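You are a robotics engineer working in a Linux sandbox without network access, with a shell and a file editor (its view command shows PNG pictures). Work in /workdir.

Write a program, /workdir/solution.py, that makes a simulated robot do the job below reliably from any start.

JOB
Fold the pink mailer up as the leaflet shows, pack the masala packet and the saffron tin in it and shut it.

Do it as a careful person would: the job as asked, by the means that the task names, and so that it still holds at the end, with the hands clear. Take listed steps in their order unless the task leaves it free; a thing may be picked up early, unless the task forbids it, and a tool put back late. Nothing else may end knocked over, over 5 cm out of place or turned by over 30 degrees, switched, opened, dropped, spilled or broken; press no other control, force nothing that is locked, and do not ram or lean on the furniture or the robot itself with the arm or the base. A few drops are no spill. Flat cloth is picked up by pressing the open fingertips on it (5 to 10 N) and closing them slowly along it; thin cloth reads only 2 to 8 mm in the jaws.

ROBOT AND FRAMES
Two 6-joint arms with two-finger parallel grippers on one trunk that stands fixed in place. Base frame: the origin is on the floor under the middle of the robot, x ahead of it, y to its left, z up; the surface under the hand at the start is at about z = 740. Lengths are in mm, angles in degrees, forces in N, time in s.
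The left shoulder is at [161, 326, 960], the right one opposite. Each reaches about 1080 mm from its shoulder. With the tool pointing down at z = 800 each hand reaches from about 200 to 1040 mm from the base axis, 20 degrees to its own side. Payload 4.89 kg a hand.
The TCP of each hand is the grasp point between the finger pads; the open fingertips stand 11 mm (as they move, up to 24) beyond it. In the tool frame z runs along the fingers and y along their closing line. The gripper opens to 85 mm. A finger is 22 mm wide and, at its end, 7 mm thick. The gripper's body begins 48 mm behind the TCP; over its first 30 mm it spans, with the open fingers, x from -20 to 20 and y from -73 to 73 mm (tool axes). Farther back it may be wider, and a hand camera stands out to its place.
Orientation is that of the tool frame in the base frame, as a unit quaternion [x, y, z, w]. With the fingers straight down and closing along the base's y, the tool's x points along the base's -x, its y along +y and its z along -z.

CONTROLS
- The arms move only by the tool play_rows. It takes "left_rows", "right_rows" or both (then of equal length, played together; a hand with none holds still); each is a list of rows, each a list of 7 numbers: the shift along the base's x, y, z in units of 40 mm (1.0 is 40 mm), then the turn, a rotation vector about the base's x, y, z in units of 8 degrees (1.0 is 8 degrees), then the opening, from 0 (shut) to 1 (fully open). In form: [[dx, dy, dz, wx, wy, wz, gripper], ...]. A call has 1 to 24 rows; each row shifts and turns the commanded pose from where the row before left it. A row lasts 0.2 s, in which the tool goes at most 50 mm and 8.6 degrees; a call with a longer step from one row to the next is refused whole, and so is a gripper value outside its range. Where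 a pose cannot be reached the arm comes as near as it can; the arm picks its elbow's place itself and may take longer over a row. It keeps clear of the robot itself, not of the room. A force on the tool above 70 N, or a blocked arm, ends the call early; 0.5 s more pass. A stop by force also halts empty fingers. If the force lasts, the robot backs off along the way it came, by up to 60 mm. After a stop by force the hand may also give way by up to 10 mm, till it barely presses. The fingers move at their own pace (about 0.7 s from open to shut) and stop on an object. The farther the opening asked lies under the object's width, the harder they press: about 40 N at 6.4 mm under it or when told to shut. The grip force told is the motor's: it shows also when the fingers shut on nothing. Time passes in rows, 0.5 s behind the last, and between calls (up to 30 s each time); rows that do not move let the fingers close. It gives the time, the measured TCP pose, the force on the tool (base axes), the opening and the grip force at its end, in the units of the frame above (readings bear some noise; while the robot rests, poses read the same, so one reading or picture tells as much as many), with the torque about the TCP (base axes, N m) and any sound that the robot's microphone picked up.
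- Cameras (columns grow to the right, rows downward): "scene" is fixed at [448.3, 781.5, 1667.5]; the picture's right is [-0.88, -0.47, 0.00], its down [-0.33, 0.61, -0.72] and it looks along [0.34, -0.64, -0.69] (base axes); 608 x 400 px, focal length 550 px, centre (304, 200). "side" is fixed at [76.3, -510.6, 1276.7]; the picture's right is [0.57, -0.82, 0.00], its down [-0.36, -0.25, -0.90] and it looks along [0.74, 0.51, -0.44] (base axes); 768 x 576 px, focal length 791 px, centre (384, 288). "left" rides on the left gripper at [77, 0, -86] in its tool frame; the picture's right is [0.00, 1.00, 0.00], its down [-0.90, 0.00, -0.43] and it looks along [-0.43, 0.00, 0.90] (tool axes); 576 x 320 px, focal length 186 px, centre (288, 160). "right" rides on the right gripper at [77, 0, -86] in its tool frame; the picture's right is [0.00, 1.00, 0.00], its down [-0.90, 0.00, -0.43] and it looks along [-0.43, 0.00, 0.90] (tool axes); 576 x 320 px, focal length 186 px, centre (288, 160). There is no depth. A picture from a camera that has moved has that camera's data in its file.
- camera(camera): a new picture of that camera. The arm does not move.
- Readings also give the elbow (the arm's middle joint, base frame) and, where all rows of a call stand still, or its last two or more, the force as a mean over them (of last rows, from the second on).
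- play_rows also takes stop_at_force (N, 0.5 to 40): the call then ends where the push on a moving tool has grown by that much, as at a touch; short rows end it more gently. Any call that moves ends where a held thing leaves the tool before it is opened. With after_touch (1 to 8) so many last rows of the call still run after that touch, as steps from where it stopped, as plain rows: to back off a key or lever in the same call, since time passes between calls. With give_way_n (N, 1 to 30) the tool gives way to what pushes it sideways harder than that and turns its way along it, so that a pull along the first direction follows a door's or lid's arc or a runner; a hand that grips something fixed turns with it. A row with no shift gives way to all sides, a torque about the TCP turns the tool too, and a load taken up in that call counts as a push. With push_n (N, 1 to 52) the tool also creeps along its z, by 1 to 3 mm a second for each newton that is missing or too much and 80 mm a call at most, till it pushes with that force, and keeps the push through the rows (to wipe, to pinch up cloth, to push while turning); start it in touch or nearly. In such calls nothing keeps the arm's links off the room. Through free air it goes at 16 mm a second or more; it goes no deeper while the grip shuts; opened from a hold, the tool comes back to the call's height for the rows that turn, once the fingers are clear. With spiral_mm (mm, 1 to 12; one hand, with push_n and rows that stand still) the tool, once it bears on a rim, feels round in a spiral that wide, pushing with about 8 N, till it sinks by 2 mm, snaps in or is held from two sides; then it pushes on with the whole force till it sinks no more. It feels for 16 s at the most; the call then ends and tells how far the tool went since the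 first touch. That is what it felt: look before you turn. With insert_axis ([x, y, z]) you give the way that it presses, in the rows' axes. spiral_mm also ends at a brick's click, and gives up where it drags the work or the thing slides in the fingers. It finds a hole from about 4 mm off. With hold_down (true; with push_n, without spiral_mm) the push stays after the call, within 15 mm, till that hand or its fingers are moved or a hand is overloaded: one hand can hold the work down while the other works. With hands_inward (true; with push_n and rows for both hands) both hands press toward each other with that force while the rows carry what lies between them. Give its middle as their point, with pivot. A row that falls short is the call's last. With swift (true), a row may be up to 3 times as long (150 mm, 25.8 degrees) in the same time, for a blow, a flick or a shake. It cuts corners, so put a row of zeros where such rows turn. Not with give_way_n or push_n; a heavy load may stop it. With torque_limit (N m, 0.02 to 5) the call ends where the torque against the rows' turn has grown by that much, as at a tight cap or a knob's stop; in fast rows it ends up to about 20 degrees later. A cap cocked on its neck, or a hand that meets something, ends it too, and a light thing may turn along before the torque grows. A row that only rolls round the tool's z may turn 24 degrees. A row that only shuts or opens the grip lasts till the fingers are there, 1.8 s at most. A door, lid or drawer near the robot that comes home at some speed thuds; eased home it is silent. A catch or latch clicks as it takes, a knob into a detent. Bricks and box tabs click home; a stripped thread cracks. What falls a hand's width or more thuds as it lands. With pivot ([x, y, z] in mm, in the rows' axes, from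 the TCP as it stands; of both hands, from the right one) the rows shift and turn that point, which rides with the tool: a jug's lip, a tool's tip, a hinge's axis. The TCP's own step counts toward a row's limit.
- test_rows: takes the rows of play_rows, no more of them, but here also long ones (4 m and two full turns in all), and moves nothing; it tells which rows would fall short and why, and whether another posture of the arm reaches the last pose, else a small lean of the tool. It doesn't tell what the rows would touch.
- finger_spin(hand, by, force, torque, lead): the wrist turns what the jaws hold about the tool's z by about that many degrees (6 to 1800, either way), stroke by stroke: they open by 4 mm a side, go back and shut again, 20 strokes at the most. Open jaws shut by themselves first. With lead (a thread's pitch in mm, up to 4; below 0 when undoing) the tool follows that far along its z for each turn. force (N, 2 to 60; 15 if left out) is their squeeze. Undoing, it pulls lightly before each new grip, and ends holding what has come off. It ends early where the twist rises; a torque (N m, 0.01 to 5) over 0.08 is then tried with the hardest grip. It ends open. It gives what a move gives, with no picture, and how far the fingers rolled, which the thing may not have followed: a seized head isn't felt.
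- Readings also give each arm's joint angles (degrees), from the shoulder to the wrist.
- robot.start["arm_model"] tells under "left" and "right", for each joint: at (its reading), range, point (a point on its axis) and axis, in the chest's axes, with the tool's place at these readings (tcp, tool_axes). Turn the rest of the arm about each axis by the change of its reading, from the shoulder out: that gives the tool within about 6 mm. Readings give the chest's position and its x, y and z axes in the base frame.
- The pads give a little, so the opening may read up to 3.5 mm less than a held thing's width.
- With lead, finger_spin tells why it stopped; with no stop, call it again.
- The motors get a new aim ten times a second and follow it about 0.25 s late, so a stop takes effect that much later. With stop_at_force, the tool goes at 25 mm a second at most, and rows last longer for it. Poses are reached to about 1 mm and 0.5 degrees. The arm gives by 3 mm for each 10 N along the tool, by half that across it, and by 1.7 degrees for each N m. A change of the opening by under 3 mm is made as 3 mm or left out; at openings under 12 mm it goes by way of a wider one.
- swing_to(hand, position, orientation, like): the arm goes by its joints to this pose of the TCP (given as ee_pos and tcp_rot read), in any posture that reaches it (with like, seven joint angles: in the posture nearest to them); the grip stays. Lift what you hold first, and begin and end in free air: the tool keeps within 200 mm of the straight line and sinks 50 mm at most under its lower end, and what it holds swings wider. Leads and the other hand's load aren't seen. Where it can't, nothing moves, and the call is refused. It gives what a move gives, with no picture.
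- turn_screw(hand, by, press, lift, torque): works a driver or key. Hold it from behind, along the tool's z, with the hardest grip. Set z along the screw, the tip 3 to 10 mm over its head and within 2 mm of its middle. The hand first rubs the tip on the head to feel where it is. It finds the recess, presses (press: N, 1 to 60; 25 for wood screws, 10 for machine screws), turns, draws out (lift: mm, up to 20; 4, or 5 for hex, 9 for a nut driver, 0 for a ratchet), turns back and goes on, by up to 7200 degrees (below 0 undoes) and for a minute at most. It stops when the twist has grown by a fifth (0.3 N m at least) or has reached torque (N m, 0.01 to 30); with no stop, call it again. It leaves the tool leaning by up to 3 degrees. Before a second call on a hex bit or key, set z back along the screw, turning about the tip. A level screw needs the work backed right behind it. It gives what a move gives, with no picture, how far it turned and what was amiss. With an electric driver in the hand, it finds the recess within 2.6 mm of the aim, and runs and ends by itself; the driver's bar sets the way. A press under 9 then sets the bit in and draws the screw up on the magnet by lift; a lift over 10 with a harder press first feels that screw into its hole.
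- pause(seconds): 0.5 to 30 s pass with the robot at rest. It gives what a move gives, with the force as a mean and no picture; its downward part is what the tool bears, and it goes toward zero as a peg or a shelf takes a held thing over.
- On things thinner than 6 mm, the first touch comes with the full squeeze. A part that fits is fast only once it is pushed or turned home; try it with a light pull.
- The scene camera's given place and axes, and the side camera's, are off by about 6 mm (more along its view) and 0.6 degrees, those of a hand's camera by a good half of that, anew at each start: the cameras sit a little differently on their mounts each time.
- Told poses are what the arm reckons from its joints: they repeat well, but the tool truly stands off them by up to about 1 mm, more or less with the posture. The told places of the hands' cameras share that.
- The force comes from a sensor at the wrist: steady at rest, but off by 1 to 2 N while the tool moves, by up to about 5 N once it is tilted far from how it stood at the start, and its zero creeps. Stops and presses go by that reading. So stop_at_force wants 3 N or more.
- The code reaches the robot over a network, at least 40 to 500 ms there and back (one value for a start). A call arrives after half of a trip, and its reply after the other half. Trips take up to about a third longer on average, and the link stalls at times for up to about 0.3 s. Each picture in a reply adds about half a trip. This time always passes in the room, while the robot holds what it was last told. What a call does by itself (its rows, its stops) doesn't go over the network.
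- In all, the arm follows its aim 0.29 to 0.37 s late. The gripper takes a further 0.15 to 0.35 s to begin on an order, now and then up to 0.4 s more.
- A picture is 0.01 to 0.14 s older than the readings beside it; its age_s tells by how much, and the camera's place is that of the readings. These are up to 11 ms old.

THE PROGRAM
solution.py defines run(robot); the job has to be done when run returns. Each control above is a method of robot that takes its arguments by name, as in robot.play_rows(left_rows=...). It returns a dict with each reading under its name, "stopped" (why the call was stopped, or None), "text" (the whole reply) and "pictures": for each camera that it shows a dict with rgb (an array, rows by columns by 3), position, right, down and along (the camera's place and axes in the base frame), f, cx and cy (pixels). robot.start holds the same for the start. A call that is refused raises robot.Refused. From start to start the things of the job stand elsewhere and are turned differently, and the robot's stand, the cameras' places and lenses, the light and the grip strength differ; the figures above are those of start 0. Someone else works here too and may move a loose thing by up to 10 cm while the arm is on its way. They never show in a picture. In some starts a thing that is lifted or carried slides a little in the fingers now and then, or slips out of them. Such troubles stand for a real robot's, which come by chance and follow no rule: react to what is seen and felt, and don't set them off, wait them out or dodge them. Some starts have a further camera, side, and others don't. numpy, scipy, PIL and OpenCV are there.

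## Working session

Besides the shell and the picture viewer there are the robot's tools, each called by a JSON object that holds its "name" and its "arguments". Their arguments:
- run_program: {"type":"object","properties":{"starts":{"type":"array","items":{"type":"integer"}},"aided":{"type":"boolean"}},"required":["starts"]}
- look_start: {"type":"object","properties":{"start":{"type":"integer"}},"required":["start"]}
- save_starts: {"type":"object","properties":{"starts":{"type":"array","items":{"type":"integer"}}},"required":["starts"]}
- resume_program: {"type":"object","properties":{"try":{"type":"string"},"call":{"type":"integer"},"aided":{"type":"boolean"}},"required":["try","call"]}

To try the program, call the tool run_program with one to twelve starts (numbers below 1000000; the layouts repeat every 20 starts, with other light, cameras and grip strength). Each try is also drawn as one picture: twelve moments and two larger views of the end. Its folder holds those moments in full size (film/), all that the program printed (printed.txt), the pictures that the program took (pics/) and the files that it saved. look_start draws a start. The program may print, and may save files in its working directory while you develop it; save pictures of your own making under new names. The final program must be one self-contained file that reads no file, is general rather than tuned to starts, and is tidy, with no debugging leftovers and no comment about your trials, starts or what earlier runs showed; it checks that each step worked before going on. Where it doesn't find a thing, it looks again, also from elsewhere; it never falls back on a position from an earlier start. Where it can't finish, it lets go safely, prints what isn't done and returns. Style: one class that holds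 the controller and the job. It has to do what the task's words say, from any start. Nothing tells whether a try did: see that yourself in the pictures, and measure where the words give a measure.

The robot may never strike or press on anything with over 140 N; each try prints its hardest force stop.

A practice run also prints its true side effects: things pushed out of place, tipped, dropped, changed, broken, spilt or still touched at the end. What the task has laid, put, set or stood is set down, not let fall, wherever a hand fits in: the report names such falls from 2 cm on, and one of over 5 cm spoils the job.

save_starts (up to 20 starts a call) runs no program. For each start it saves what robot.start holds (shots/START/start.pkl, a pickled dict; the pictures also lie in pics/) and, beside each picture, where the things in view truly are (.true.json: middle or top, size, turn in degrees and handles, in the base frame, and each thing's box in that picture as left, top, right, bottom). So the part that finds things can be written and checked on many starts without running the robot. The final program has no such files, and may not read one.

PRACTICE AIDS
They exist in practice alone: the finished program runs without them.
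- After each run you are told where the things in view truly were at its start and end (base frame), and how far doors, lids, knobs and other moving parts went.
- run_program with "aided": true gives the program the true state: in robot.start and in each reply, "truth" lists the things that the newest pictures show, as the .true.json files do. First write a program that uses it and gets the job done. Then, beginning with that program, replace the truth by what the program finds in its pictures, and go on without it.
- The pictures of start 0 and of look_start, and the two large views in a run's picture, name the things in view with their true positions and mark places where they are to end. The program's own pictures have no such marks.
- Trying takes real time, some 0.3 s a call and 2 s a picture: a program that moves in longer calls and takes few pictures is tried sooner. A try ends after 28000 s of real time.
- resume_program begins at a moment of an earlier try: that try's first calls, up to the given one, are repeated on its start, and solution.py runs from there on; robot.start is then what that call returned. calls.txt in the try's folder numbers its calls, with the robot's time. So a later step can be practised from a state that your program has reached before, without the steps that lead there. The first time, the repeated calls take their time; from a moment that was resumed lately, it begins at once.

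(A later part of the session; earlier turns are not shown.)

```bash
cd /workdir && ls && cat solution.py && wc -l job.py dbg.py
```

```text
__pycache__
c1.py
c2.py
c3.py
c4.py
c5.py
c6.py
ck
dbg.py
dbg_old.py
dev.py
dry
flt.py
ik1.py
job.py
job_old.py
kin.py
lsim.py
mock.py
pics
runs
seq.py
sheet.py
shots
solution.py
start0
t1.py
t2.py
t3.py
t4.py
util.py
v
vdev.py
vis.py
import sys; sys.path.insert(0,'/workdir')
from dbg import *
def run(robot):
    Dbg(robot).run()
  964 job.py
   83 dbg.py
 1047 total
```

```bash
cd /workdir && sed -n 1,480p job.py
```

```text
"""Fold the pink mailer, pack the masala packet and the saffron tin in it, and shut it.

Mailer points are (u, v, z): u along the box to the robot's right, v toward the lid, z above the table.
The blank is laid with its front wall and the front of its side flaps over the table's edge, where a finger gets under them.
"""
import re

import cv2
import numpy as np
from numpy.linalg import norm
from scipy.spatial.transform import Rotation as Rot

HAND = {-1: "left", 1: "right"}
HANDS = tuple(HAND.values())
PACKET, TIN = "masala packet", "saffron tin"
TABLE = 740.0
CARD = 3.0
DOWN, FRONT = (0, 0, -1), (0, -1, 0)
MIDDLE = np.array([0.0, 70.0, 0.0])
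INSET = 20.0
WRIST_REACH = 885.0
MOUNT_ERROR = {"left": (3, 3, 4, 0.3, 0.3, 0.3), "right": (3, 3, 4, 0.3, 0.3, 0.3),
               "scene": (5, 5, 8, 0.5, 0.5, 0.5), "side": (5, 5, 8, 0.5, 0.5, 0.5)}
DRAG_SPOTS = {"base": [(15, -25), (15, 25)], "front": [(50, -86)], "back": [(50, 86), (45, 145), (45, 195), (40, 252), (102, 178)],
              "wall": [(120, -25), (120, 25), (191, -22), (191, 22)]}


class Stuck(Exception):
    """A move ended early, or the fingers did not feel what they should."""


class Unfinished(Exception):
    """A step did not work in any of its tries."""


def sin(a):
    return np.sin(np.radians(a))


def cos(a):
    return np.cos(np.radians(a))


def unit(v):
    return np.asarray(v, float) / norm(v)


def about_z(a):
    return Rot.from_euler("z", a, degrees=True)


def turn_matrix(axis, angle):
    return cv2.Rodrigues(np.multiply(axis, np.radians(angle), dtype=float))[0]


def wrap(a, period=360):
    return (a + period / 2) % period - period / 2


def ramp(x, low, high):
    return np.clip((x - low) / (high - low), 0, 1)


def reach(opening):
    """How far the fingertips stand beyond the TCP."""
    return np.sqrt(57.5 ** 2 - (opening / 2 - 5.7) ** 2) - 33.0


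def tool_pose(point, along=DOWN, camera=(-1, 0, 0), opening=0.0, toward=None, finger=None):
    """(TCP, rotation, opening) with the fingertips at a point: their middle, or one finger's, or the corner that lies toward a direction."""
    z = unit(along)
    x = unit(camera - z * np.dot(camera, z))
    axes = np.column_stack([x, np.cross(z, x), z])
    tip, half = np.array([0.0, 0.0, reach(opening)]), 7.5
    if finger is not None:
        tip[1], half = np.sign(axes[:, 1] @ finger) * (opening / 2 + 3.75), 3.75
    if toward is not None:
        tip[:2] += np.clip(8 * unit(toward) @ axes[:, :2], -1, 1) * (11, half)
    return point - axes @ tip, Rot.from_matrix(axes), opening


def over(pose, height):
    return pose[0] + (0, 0, height), pose[1], pose[2]


def pressing(pose, force):
    """The pose to aim at, so that the yielding arm presses down at this one."""
    z = pose[1].apply((0, 0, 1))
    return pose[0] + force * (np.array([0, 0, -0.42]) - 0.15 * z * z[2]), pose[1], pose[2]


# ---- shapes

def die_cut():
    """The blank's panels: name -> (parent, a point of the crease, its axis, outline)."""
    def mirrored(half):
        return half + [(-u, v) for u, v in half[::-1]]

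    def strip(near, far, near_half, far_half):
        return [(near, -near_half), (far, -far_half), (far, far_half), (near, near_half)]

    panels = {"base": (None, (0, 0), (1, 0), mirrored([(88, -54), (88, 54)])),
              "front": ("base", (0, -54), (-1, 0), mirrored([(85, -118), (85, -54)])),
              "back": ("base", (0, 54), (1, 0), mirrored([(85, 54), (85, 119)])),
              "lid": ("back", (0, 119), (1, 0), mirrored([(77, 119), (77, 223.6)])),
              "tuck": ("lid", (0, 223.6), (1, 0), mirrored([(73, 223.6), (73, 263), (67, 276), (53, 283)]))}
    ear = [(85, 56.5), (134, 56.5), (134, 100.5), (108, 115.5), (85, 116.5)]
    wing = [(77, 121), (90, 123), (104, 131), (120, 147), (133, 167), (133, 197), (77, 218)]
    for side, hand in HAND.items():
        for name, parent, outline in (("front ear", "front", [(u, -v) for u, v in ear]), ("back ear", "back", ear),
                                      ("wall", "base", strip(88, 153.2, 55.5, 55.5)),
                                      ("rim", hand + " wall", strip(153.2, 160.1, 51, 51)),
                                      ("lining", hand + " rim", strip(160.1, 222, 51, 48.5)), ("wing", "lid", wing)):
            panels[f"{hand} {name}"] = parent, (side * outline[0][0], 0), (0, -side), [(side * u, v) for u, v in outline]
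    return panels


PANELS = die_cut()
FLAT = dict.fromkeys(list(PANELS)[1:], 0.0)


def mailer_shape(state):
    """Each panel's outline in the middle of the card, with its normal."""
    frames, parts = {None: (turn_matrix((0, 0, 1), state["yaw"]), np.array([state["x"], state["y"], TABLE + CARD / 2]))}, []
    for name, (parent, point, axis, outline) in PANELS.items():
        R, t = frames[parent]
        fold = R @ turn_matrix((*axis, 0), state.get(name, 0.0))
        frames[name] = fold, t + (R - fold)[:, :2] @ point
        parts.append((outline @ fold[:, :2].T + frames[name][1], fold[:, 2]))
    return parts


def item_shape(outline):
    prism = np.array([(u, v, z) for u, v in outline for z in (0, 19.0)])
    return lambda s: [(prism @ turn_matrix((0, 0, 1), s["yaw"]).T + (s["x"], s["y"], s["z"]), np.zeros(3))]


SHAPES = {"mailer": mailer_shape, PACKET: item_shape([(u, v) for u in (-44, 44) for v in (-25, 25)]),
          TIN: item_shape([(25 * cos(a), 25 * sin(a)) for a in range(0, 360, 15)])}


# ---- vision

def filled(mask):
    """The convex hulls of a mask's patches."""
    hulls = np.zeros(mask.shape, np.uint8)
    closed = cv2.morphologyEx(mask.astype(np.uint8), cv2.MORPH_CLOSE, np.ones((3, 3)))
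    for contour in cv2.findContours(closed, cv2.RETR_EXTERNAL, cv2.CHAIN_APPROX_SIMPLE)[0]:
        cv2.fillConvexPoly(hulls, cv2.convexHull(contour), 1)
    return hulls.astype(np.float32)


def segment(rgb):
    """For each thing: where it shows, and where the picture can tell. Colours are judged against the table's wood."""
    log = np.log(cv2.GaussianBlur(rgb.astype(np.float32), (0, 0), 0.6) + 6)
    tone = np.dstack([log[..., 0] - log[..., 1], log[..., 2] - log[..., 1], log[..., 0]])
    wooden = ((tone > (0.03, -0.7, 4.2)) & (tone < (0.45, -0.27, 9))).all(2)
    wood = np.median(tone[wooden], axis=0) if wooden.mean() > 0.02 else (0.17, -0.38, 5.1)
    red, blue, light = np.moveaxis(tone - wood, 2, 0).astype(np.float32)
    rosy, grey = (0.867 * red + 0.5 * blue) / 0.3, (0.867 * blue - 0.5 * red) / 0.38
    lit = ramp(light, -1.2, -0.9)
    tin = filled((blue > 0.55) & (rosy > 1.3) & (blue - red > 0.35))
    packet = filled(((rosy > 0.9) & (grey < -0.6)) | (blue < -0.3))
    rest = 1 - cv2.dilate(np.maximum(tin, packet), np.ones((3, 3)))
    pink = ramp(rosy, 0.2, 0.9) * ramp(grey, -0.4, -0.1) * ramp(light, -1.4, -1.1) * rest
    backdrop = ramp(rosy, 0.9, 0.2) * ramp(grey, 0.85, 0.7) * lit * rest
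    plain = ramp(rosy, 0.5, 0.3) * rest
    return {"mailer": (pink, pink + backdrop), PACKET: (packet, np.maximum(packet, lit)), TIN: (tin, np.maximum(tin, lit)),
            "table": (ramp(grey, 0.45, 0.1) * lit * plain, plain)}


def make_view(camera, picture, reply):
    """A picture ready for fitting. The finger pads take on the colours round them, so nothing is known where they show."""
    view = {"camera": camera, "position": np.array(picture["position"], float), "f": picture["f"],
            "axes": np.array([picture[k] for k in ("right", "down", "along")], float).T, "centre": np.array([picture["cx"], picture["cy"]])}
    clear = np.ones(picture["rgb"].shape[:2], np.float32)
    for hand in HANDS:
        opening = reply[hand + "_gripper_width"]
        for side in (-1, 1):
            pad = [(x, side * (opening / 2 + y), reach(opening) + z) for x in (-14, 14) for y in (-3, 12) for z in (-50, 3)]
            pad = Rot.from_quat(reply[hand + "_tcp_rot"]).apply(pad) + reply[hand + "_ee_pos"]
            if ((pad - view["position"]) @ view["axes"][:, 2]).min() > 15:
                cv2.fillConvexPoly(clear, cv2.convexHull(project(view, np.zeros(6), pad).astype(np.int32)), 0)
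    view["seen"] = {thing: (shown * clear, known * clear) for thing, (shown, known) in segment(picture["rgb"]).items()}
    return view


def project(view, mount, points):
    """Pixels of base points, for a camera that is shifted and turned on its mount by so much."""
    p = ((points - view["position"]) @ view["axes"] - mount[:3]) @ cv2.Rodrigues(np.radians(mount[3:]))[0]
    return view["centre"] + view["f"] * p[..., :2] / np.maximum(p[..., 2:], 15)


def plan_view(thing, views, mounts, height, xs, ys):
    """On a level plane: how many views show a thing there, and how many can tell."""
    plane = np.dstack([*np.meshgrid(xs, ys, indexing="ij"), np.full((len(xs), len(ys)), height)])
    total = np.zeros((2, len(xs), len(ys)), np.float32)
    for view in views:
        pixels = (project(view, mounts[view["camera"]], plane) - 0.5).astype(np.float32)
        total += [cv2.remap(m, pixels, None, cv2.INTER_LINEAR) for m in view["seen"][thing]]
    return total


def windows(thing, views, mounts, state, grain, margin):
    """The parts of the views round a thing, with pixels of about that grain."""
    points, found = np.vstack([p for p, _ in SHAPES[thing](state)]), []
    for view in views:
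        per_mm = view["f"] / norm(points.mean(0) - view["position"])
        pixels, size = project(view, mounts[view["camera"]], points), view["seen"][thing][0].shape[::-1]
        low = np.clip(pixels.min(0) - margin * per_mm, 0, size).astype(int)
        high = np.clip(pixels.max(0) + margin * per_mm, 0, size).astype(int)
        cells = ((high - low) / max(1.0, grain * per_mm)).astype(int)
        if cells.min() > 3:
            shown, known = (cv2.resize(m[low[1]:high[1], low[0]:high[0]], tuple(cells), interpolation=cv2.INTER_AREA)
                            for m in view["seen"][thing])
            found.append({**view, "low": low, "zoom": cells / (high - low), "shown": shown, "known": known})
    return found


def corners(window, mount, parts):
    """Where the corners of the parts' near faces lie in a window."""
    faces = np.vstack([p + n * CARD / 2 * np.sign((window["position"] - p[0]) @ n) for p, n in parts])
    return (project(window, mount, faces) - window["low"]) * window["zoom"] - 0.5


def silhouette(window, pixels, parts):
    """The parts drawn into a window, and the pairs of corners that bound each of them."""
    rows, columns = window["shown"].shape
    canvas, sides, first = np.zeros((4 * rows, 4 * columns), np.uint8), [], 0
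    for points, _ in parts:
        hull = first + cv2.convexHull(pixels[first:first + len(points)].astype(np.float32), returnPoints=False).ravel()
        cv2.fillConvexPoly(canvas, (pixels[hull] * 64 + 24).round().astype(np.int32), 255, shift=4)
        sides += zip(hull, np.roll(hull, -1))
        first += len(points)
    return cv2.resize(canvas, (columns, rows), interpolation=cv2.INTER_AREA) / np.float32(255), np.array(sides)


def agreement(thing, cut, mounts, state):
    """Overlap of a thing's silhouettes with what the windows show, from 0 to 1."""
    parts, both, either = SHAPES[thing](state), 0.0, 10.0
    for window in cut:
        drawn = silhouette(window, corners(window, mounts[window["camera"]], parts), parts)[0] * window["known"]
        both, either = both + np.minimum(drawn, window["shown"]).sum(), either + np.maximum(drawn, window["shown"]).sum()
    return both / either


def outline_errors(window, pixels, moves, parts):
    """Along a silhouette: how far it sticks out of what the window shows, how each move changes that, and how sure it is."""
    drawn, sides = silhouette(window, pixels, parts)
    span = pixels[sides[:, 1]] - pixels[sides[:, 0]]
    length = norm(span, axis=1) + 1e-9
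    count = np.ceil(np.minimum(length, 600) / 2).astype(int)
    side = np.repeat(np.arange(len(sides)), count)
    share = np.concatenate([(np.arange(n) + 0.5) / n for n in count])[:, None]
    points, moves = (p[..., sides[side, 0], :] * (1 - share) + p[..., sides[side, 1], :] * share for p in (pixels, moves))
    outward = (span[:, ::-1] * (1, -1) / length[:, None])[side]
    across = (points[:, None] + np.arange(-2.5, 3)[:, None] * outward[:, None]).astype(np.float32)
    drawn, shown, known = (cv2.remap(m, across, None, cv2.INTER_LINEAR) for m in (drawn, window["shown"], window["known"]))
    sure = (drawn[:, 4] < 0.2) * ramp(known[:, 1:5].mean(1), 0.4, 1.0) * (length / count)[side]
    return (drawn * known - shown).sum(1), (moves * outward).sum(2), sure


def fit(thing, views, mounts, guess, spread, grains=(8, 4, 2, 1), loose=()):
    """Fit a thing's silhouettes to the views. spread tells how far each value may be off; the loose cameras' mounts are fitted too."""
    sigma = np.concatenate([list(spread.values()), *(MOUNT_ERROR[c] for c in loose)])
    prior = np.concatenate([[guess[name] for name in spread], np.zeros(6 * len(loose))])
    x = np.concatenate([prior[:len(spread)], *(mounts[c] for c in loose)])

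    def unpack(values):
        return {**guess, **dict(zip(spread, values))}, {**mounts, **dict(zip(loose, values[len(spread):].reshape(-1, 6)))}

    for grain in grains:
        cut = windows(thing, views, unpack(x)[1], unpack(x)[0], grain, 15 + 5 * grain)
        for _ in range(8):
            trials = [(SHAPES[thing](state), cameras) for state, cameras in map(unpack, [x, *(x + 0.01 * np.eye(len(x)))])]
            H, g = np.diag(sigma ** -2.0), (x - prior) / sigma ** 2
            for window in cut:
                pixels = np.array([corners(window, cameras[window["camera"]], parts) for parts, cameras in trials])
                error, J, sure = outline_errors(window, pixels[0], (pixels[1:] - pixels[0]) / 0.01, trials[0][0])
                weighted = J * (0.2 * sure / (1 + error ** 2))
                H, g = H + weighted @ J.T, g + weighted @ error
            change = -np.linalg.solve(H, g)
            x = x + change
            if np.abs(change).max() < 0.1 * grain:
                break
    return unpack(x)


def search_blank(views, mounts):
    """The flat blank anywhere on the table, with the share of it that was seen."""
    xs, ys = np.arange(200, 1400, 6.0), np.arange(-800, 800, 6.0)
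    shown, known = plan_view("mailer", views, mounts, TABLE + CARD, xs, ys)
    votes, found = (2 * shown - known) / np.maximum(known, 1), []
    for yaw in np.arange(-180.0, 180, 5):
        stencil = np.zeros((101, 101), np.float32)
        for outline, _ in mailer_shape({"x": 0, "y": 0, "yaw": yaw}):
            cv2.fillConvexPoly(stencil, (outline[:, 1::-1] / 6 + 50).round().astype(np.int32), 1)
        score = cv2.matchTemplate(votes, stencil, cv2.TM_CCORR) / stencil.sum()
        i, j = np.unravel_index(score.argmax(), score.shape)
        found.append(({"x": xs[i + 50], "y": ys[j + 50], "yaw": yaw, **FLAT}, score[i, j]))
    return max(found, key=lambda f: f[1])


def search_mailer(views, mounts, expected, doubts):
    """The partly folded mailer near where it is expected, trying all angles for the creases in doubt; with its agreement."""
    cut = windows("mailer", views, mounts, expected, 6, 110)

    def best(state, options, margin):
        score, other = max(((agreement("mailer", cut, mounts, {**state, **o}), i) for i, o in enumerate(options)))
        return {**state, **options[other]} if score > agreement("mailer", cut, mounts, state) + margin else state

    def refined(state):
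        spread = {"x": 10, "y": 10, "yaw": 6, **{c: 10 if c in doubts or state[c] > 10 and c in ("front", "back") else 3 for c in FLAT}}
        return fit("mailer", views, mounts, state, spread)[0]

    def reconsidered(state):
        for crease in doubts:
            state = best(state, [{crease: angle} for angle in range(0, 111, 10)], 0.006)
        return state

    shifts = [{"x": expected["x"] + dx, "y": expected["y"] + dy} for dx in range(-100, 101, 20) for dy in range(-100, 101, 20)]
    found = [refined(reconsidered(s)) for s in (expected, refined(best(expected, shifts, 0.03)))]
    state = max(found, key=lambda s: agreement("mailer", cut, mounts, s))
    return state, agreement("mailer", windows("mailer", views, mounts, state, 3, 15), mounts, state)


def search_item(name, views, mounts, floor=TABLE):
    """An item lying on that floor, or None."""
    xs, ys = np.arange(400, 1300, 4.0), np.arange(-800, 800, 4.0)
    shown, known = plan_view(name, views, mounts, floor + 12, xs, ys)
    score = cv2.blur(shown / (known + 0.3), (9, 9))
    i, j = np.unravel_index(score.argmax(), score.shape)
    guess = {"x": xs[i], "y": ys[j], "z": floor, "yaw": 0.0}
    cut = windows(name, views, mounts, guess, 2, 40)
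    guess = max(({**guess, "yaw": yaw} for yaw in range(0, 180, 15)), key=lambda s: agreement(name, cut, mounts, s))
    state = fit(name, views, mounts, guess, {"x": 10, "y": 10, "yaw": 20}, (4, 2, 1))[0]
    return state if score[i, j] > 0.3 and agreement(name, cut, mounts, state) > 0.4 else None


def table_edge(views, mounts):
    """The x at which the table top begins."""
    xs = np.arange(400, 900, 1.0)
    shown, known = plan_view("table", views, mounts, TABLE, xs, np.arange(-400, 400, 4.0)).sum(2)
    return xs[np.cumsum(2 * shown - known).argmin()] + 0.5


class Job:
    def __init__(self, robot):
        self.robot, self.reply = robot, robot.start
        self.aim = {}
        for hand in HANDS:
            self.sync(hand, min(85.0, self.opening(hand)))
        self.shoulder = {hand: np.array(robot.start["arm_model"][hand]["point"][0][:2]) for hand in HANDS}
        self.mounts = {camera: np.zeros(6) for camera in robot.start["pictures"]}
        self.fixed_cameras = [camera for camera in self.mounts if camera not in HANDS]
        self.views, self.mailer, self.edge = [], None, None
        self.clicks = 0

    # ---- motion

    def opening(self, hand):
        return self.reply[hand + "_gripper_width"]

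    def tips(self, hand):
        return self.reply[hand + "_ee_pos"] + Rot.from_quat(self.reply[hand + "_tcp_rot"]).apply((0, 0, reach(self.opening(hand))))

    def sync(self, hand, opening):
        self.aim[hand] = np.array(self.reply[hand + "_ee_pos"], float), Rot.from_quat(self.reply[hand + "_tcp_rot"]), opening

    def subdivide(self, goals, step):
        """Both hands' poses, row by row, on the way through these goals."""
        path, last = [], self.aim
        for goal in goals:
            goal = {**last, **goal}
            legs = {h: (goal[h][0] - last[h][0], (goal[h][1] * last[h][1].inv()).as_rotvec()) for h in HANDS}
            n = int(np.ceil(max(max(norm(d) / step, np.degrees(norm(w)) / 8, 0.01) for d, w in legs.values())))
            path += [{h: (last[h][0] + d * k / n, Rot.from_rotvec(w * k / n) * last[h][1], goal[h][2]) for h, (d, w) in legs.items()}
                     for k in range(1, n + 1)]
            last = goal
        return path

    def move(self, ways, step=45.0, rest=0, carrying=False, **options):
        """Move the hands together through their poses. False if an awaited touch or a lost load ended the move."""
        ways = {h: w if isinstance(w, list) else [w] for h, w in ways.items()}
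        goals = [{h: w[min(i, len(w) - 1)] for h, w in ways.items()} for i in range(max(map(len, ways.values())))]
        path, hands = self.subdivide(goals + goals[-1:] * rest, step), tuple(ways)
        while path:
            part = path[:24]
            rows = {h + "_rows": [[*((b[h][0] - a[h][0]) / 40).tolist(), *((b[h][1] * a[h][1].inv()).as_rotvec(degrees=True) / 8).tolist(),
                                   float(b[h][2] / 85)] for a, b in zip([self.aim] + part, part)] for h in hands}
            self.reply = self.robot.play_rows(**rows, **options)
            self.clicks += self.reply["text"].count("click")
            why = self.reply["stopped"]
            if not why:
                self.aim, path = dict(part[-1]), path[24:]
                continue
            row = re.search(r"row (\d+)", why)
            path = path[min(int(row.group(1)) if row else len(part), len(part)) - 1:]
            for hand in HANDS:
                self.sync(hand, path[0][hand][2])
            if "stop_at_force" in options or carrying and "left the tool" in why:
                return False
            if "left the tool" not in why:
                raise Stuck(why)
            path, hands = self.subdivide(path, 45.0), HANDS
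        return True

    def grip(self, hand, opening, rest=2):
        self.move({hand: (*self.aim[hand][:2], opening)}, rest=rest)

    def expect_between(self, hand, low, high, what):
        if not low < self.opening(hand) < high:
            raise Stuck(f"the {hand} hand does not hold {what}")

    def world(self, point):
        return (self.mailer["x"], self.mailer["y"], TABLE) + about_z(self.mailer["yaw"]).apply(point)

    def local(self, point):
        return about_z(-self.mailer["yaw"]).apply(point - self.world((0, 0, 0)))

    def pose(self, point, along=DOWN, camera=FRONT, opening=0.0, **contact):
        """tool_pose in the mailer's axes."""
        p, R, _ = tool_pose(np.asarray(point, float), along, camera, opening, **contact)
        return self.world(p), about_z(self.mailer["yaw"]) * R, opening

    def shifted(self, pose, by):
        return pose[0] + about_z(self.mailer["yaw"]).apply(by), pose[1], pose[2]

    def pin(self, u, v, lean=0.0, pitch=0.0):
        """Shut fingertips on the card at (u, v), the hand leaning outward and toward the robot."""
        return self.pose((u, v, CARD), (-np.sign(u) * sin(lean), cos(lean) * sin(pitch), -cos(lean) * cos(pitch)), toward=DOWN)

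    def hold(self, hand, spot, force=20.0, height=25):
        self.move({hand: over(spot, height)})
        self.move({hand: [over(spot, 3), pressing(spot, force)]}, step=10, rest=1)

    def lift(self, hand, height):
        self.move({hand: [over(self.aim[hand], 14), over(self.aim[hand], height)]})

    def vantage(self, hand, away=0.0):
        out = 1 if hand == "left" else -1
        heading = np.array([cos(30 + away / 4), -out * sin(30 + away / 4), 0])
        return tool_pose(np.array([self.edge - 50 + away, out * (160 + away), TABLE + 210 + away / 2]), sin(35) * heading + (0, 0, -cos(35)), -heading)

    def back_off(self):
        """Let go of the card and lift both hands clear of it."""
        self.move({h: (*self.aim[h][:2], min(85.0, self.opening(h) + 14) if self.opening(h) > 1.5 else 0.0) for h in HANDS}, rest=2)
        self.move({h: over(self.aim[h], max(0.0, TABLE + 200 - self.tips(h)[2])) for h in HANDS}, step=20)

    # ---- looking

    def snap(self, cameras):
        self.views = [make_view(camera, self.robot.camera(camera=camera)["pictures"][camera], self.reply) for camera in cameras]
        return self.views

    def survey(self):
        """Find the blank and the table's edge. Seen with the wrists turned two ways, the blank also calibrates the cameras."""
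        views = [make_view(camera, picture, self.robot.start) for camera, picture in self.robot.start["pictures"].items()]
        blank, share = search_blank(views, self.mounts)
        spots = [(blank["x"], blank["y"])] if share > 0.5 else []
        for x, y in spots + [(760, 0), (740, 180), (740, -180)]:
            overhead = []
            for turned in (False, True):
                self.move({hand: tool_pose(np.array([np.clip(x, 720, 770), np.clip(y, -120, 120) - 170 * side, TABLE + 250]),
                                           camera=(0, -side, 0) if turned else (-1, 0, 0)) for side, hand in HAND.items()}, rest=2)
                overhead += self.snap(HANDS)
            blank, share = search_blank(views + overhead, self.mounts)
            if share > 0.6:
                self.edge = table_edge(overhead[2:], self.mounts)
                self.move({hand: self.vantage(hand) for hand in HANDS}, rest=2)
                self.views = overhead + self.snap(self.mounts)
                self.mailer, self.mounts = fit("mailer", self.views, self.mounts, blank, {"x": 20, "y": 20, "yaw": 8}, loose=tuple(self.mounts))
                self.edge = table_edge(overhead[2:], self.mounts)
                return True
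        return False

    def look(self, expected=None, hands=HANDS):
        """Stand back and measure the mailer's place and creases, given the angles that the last step should have left."""
        expected = expected or {}
        for away in (0, 60, 120):
```

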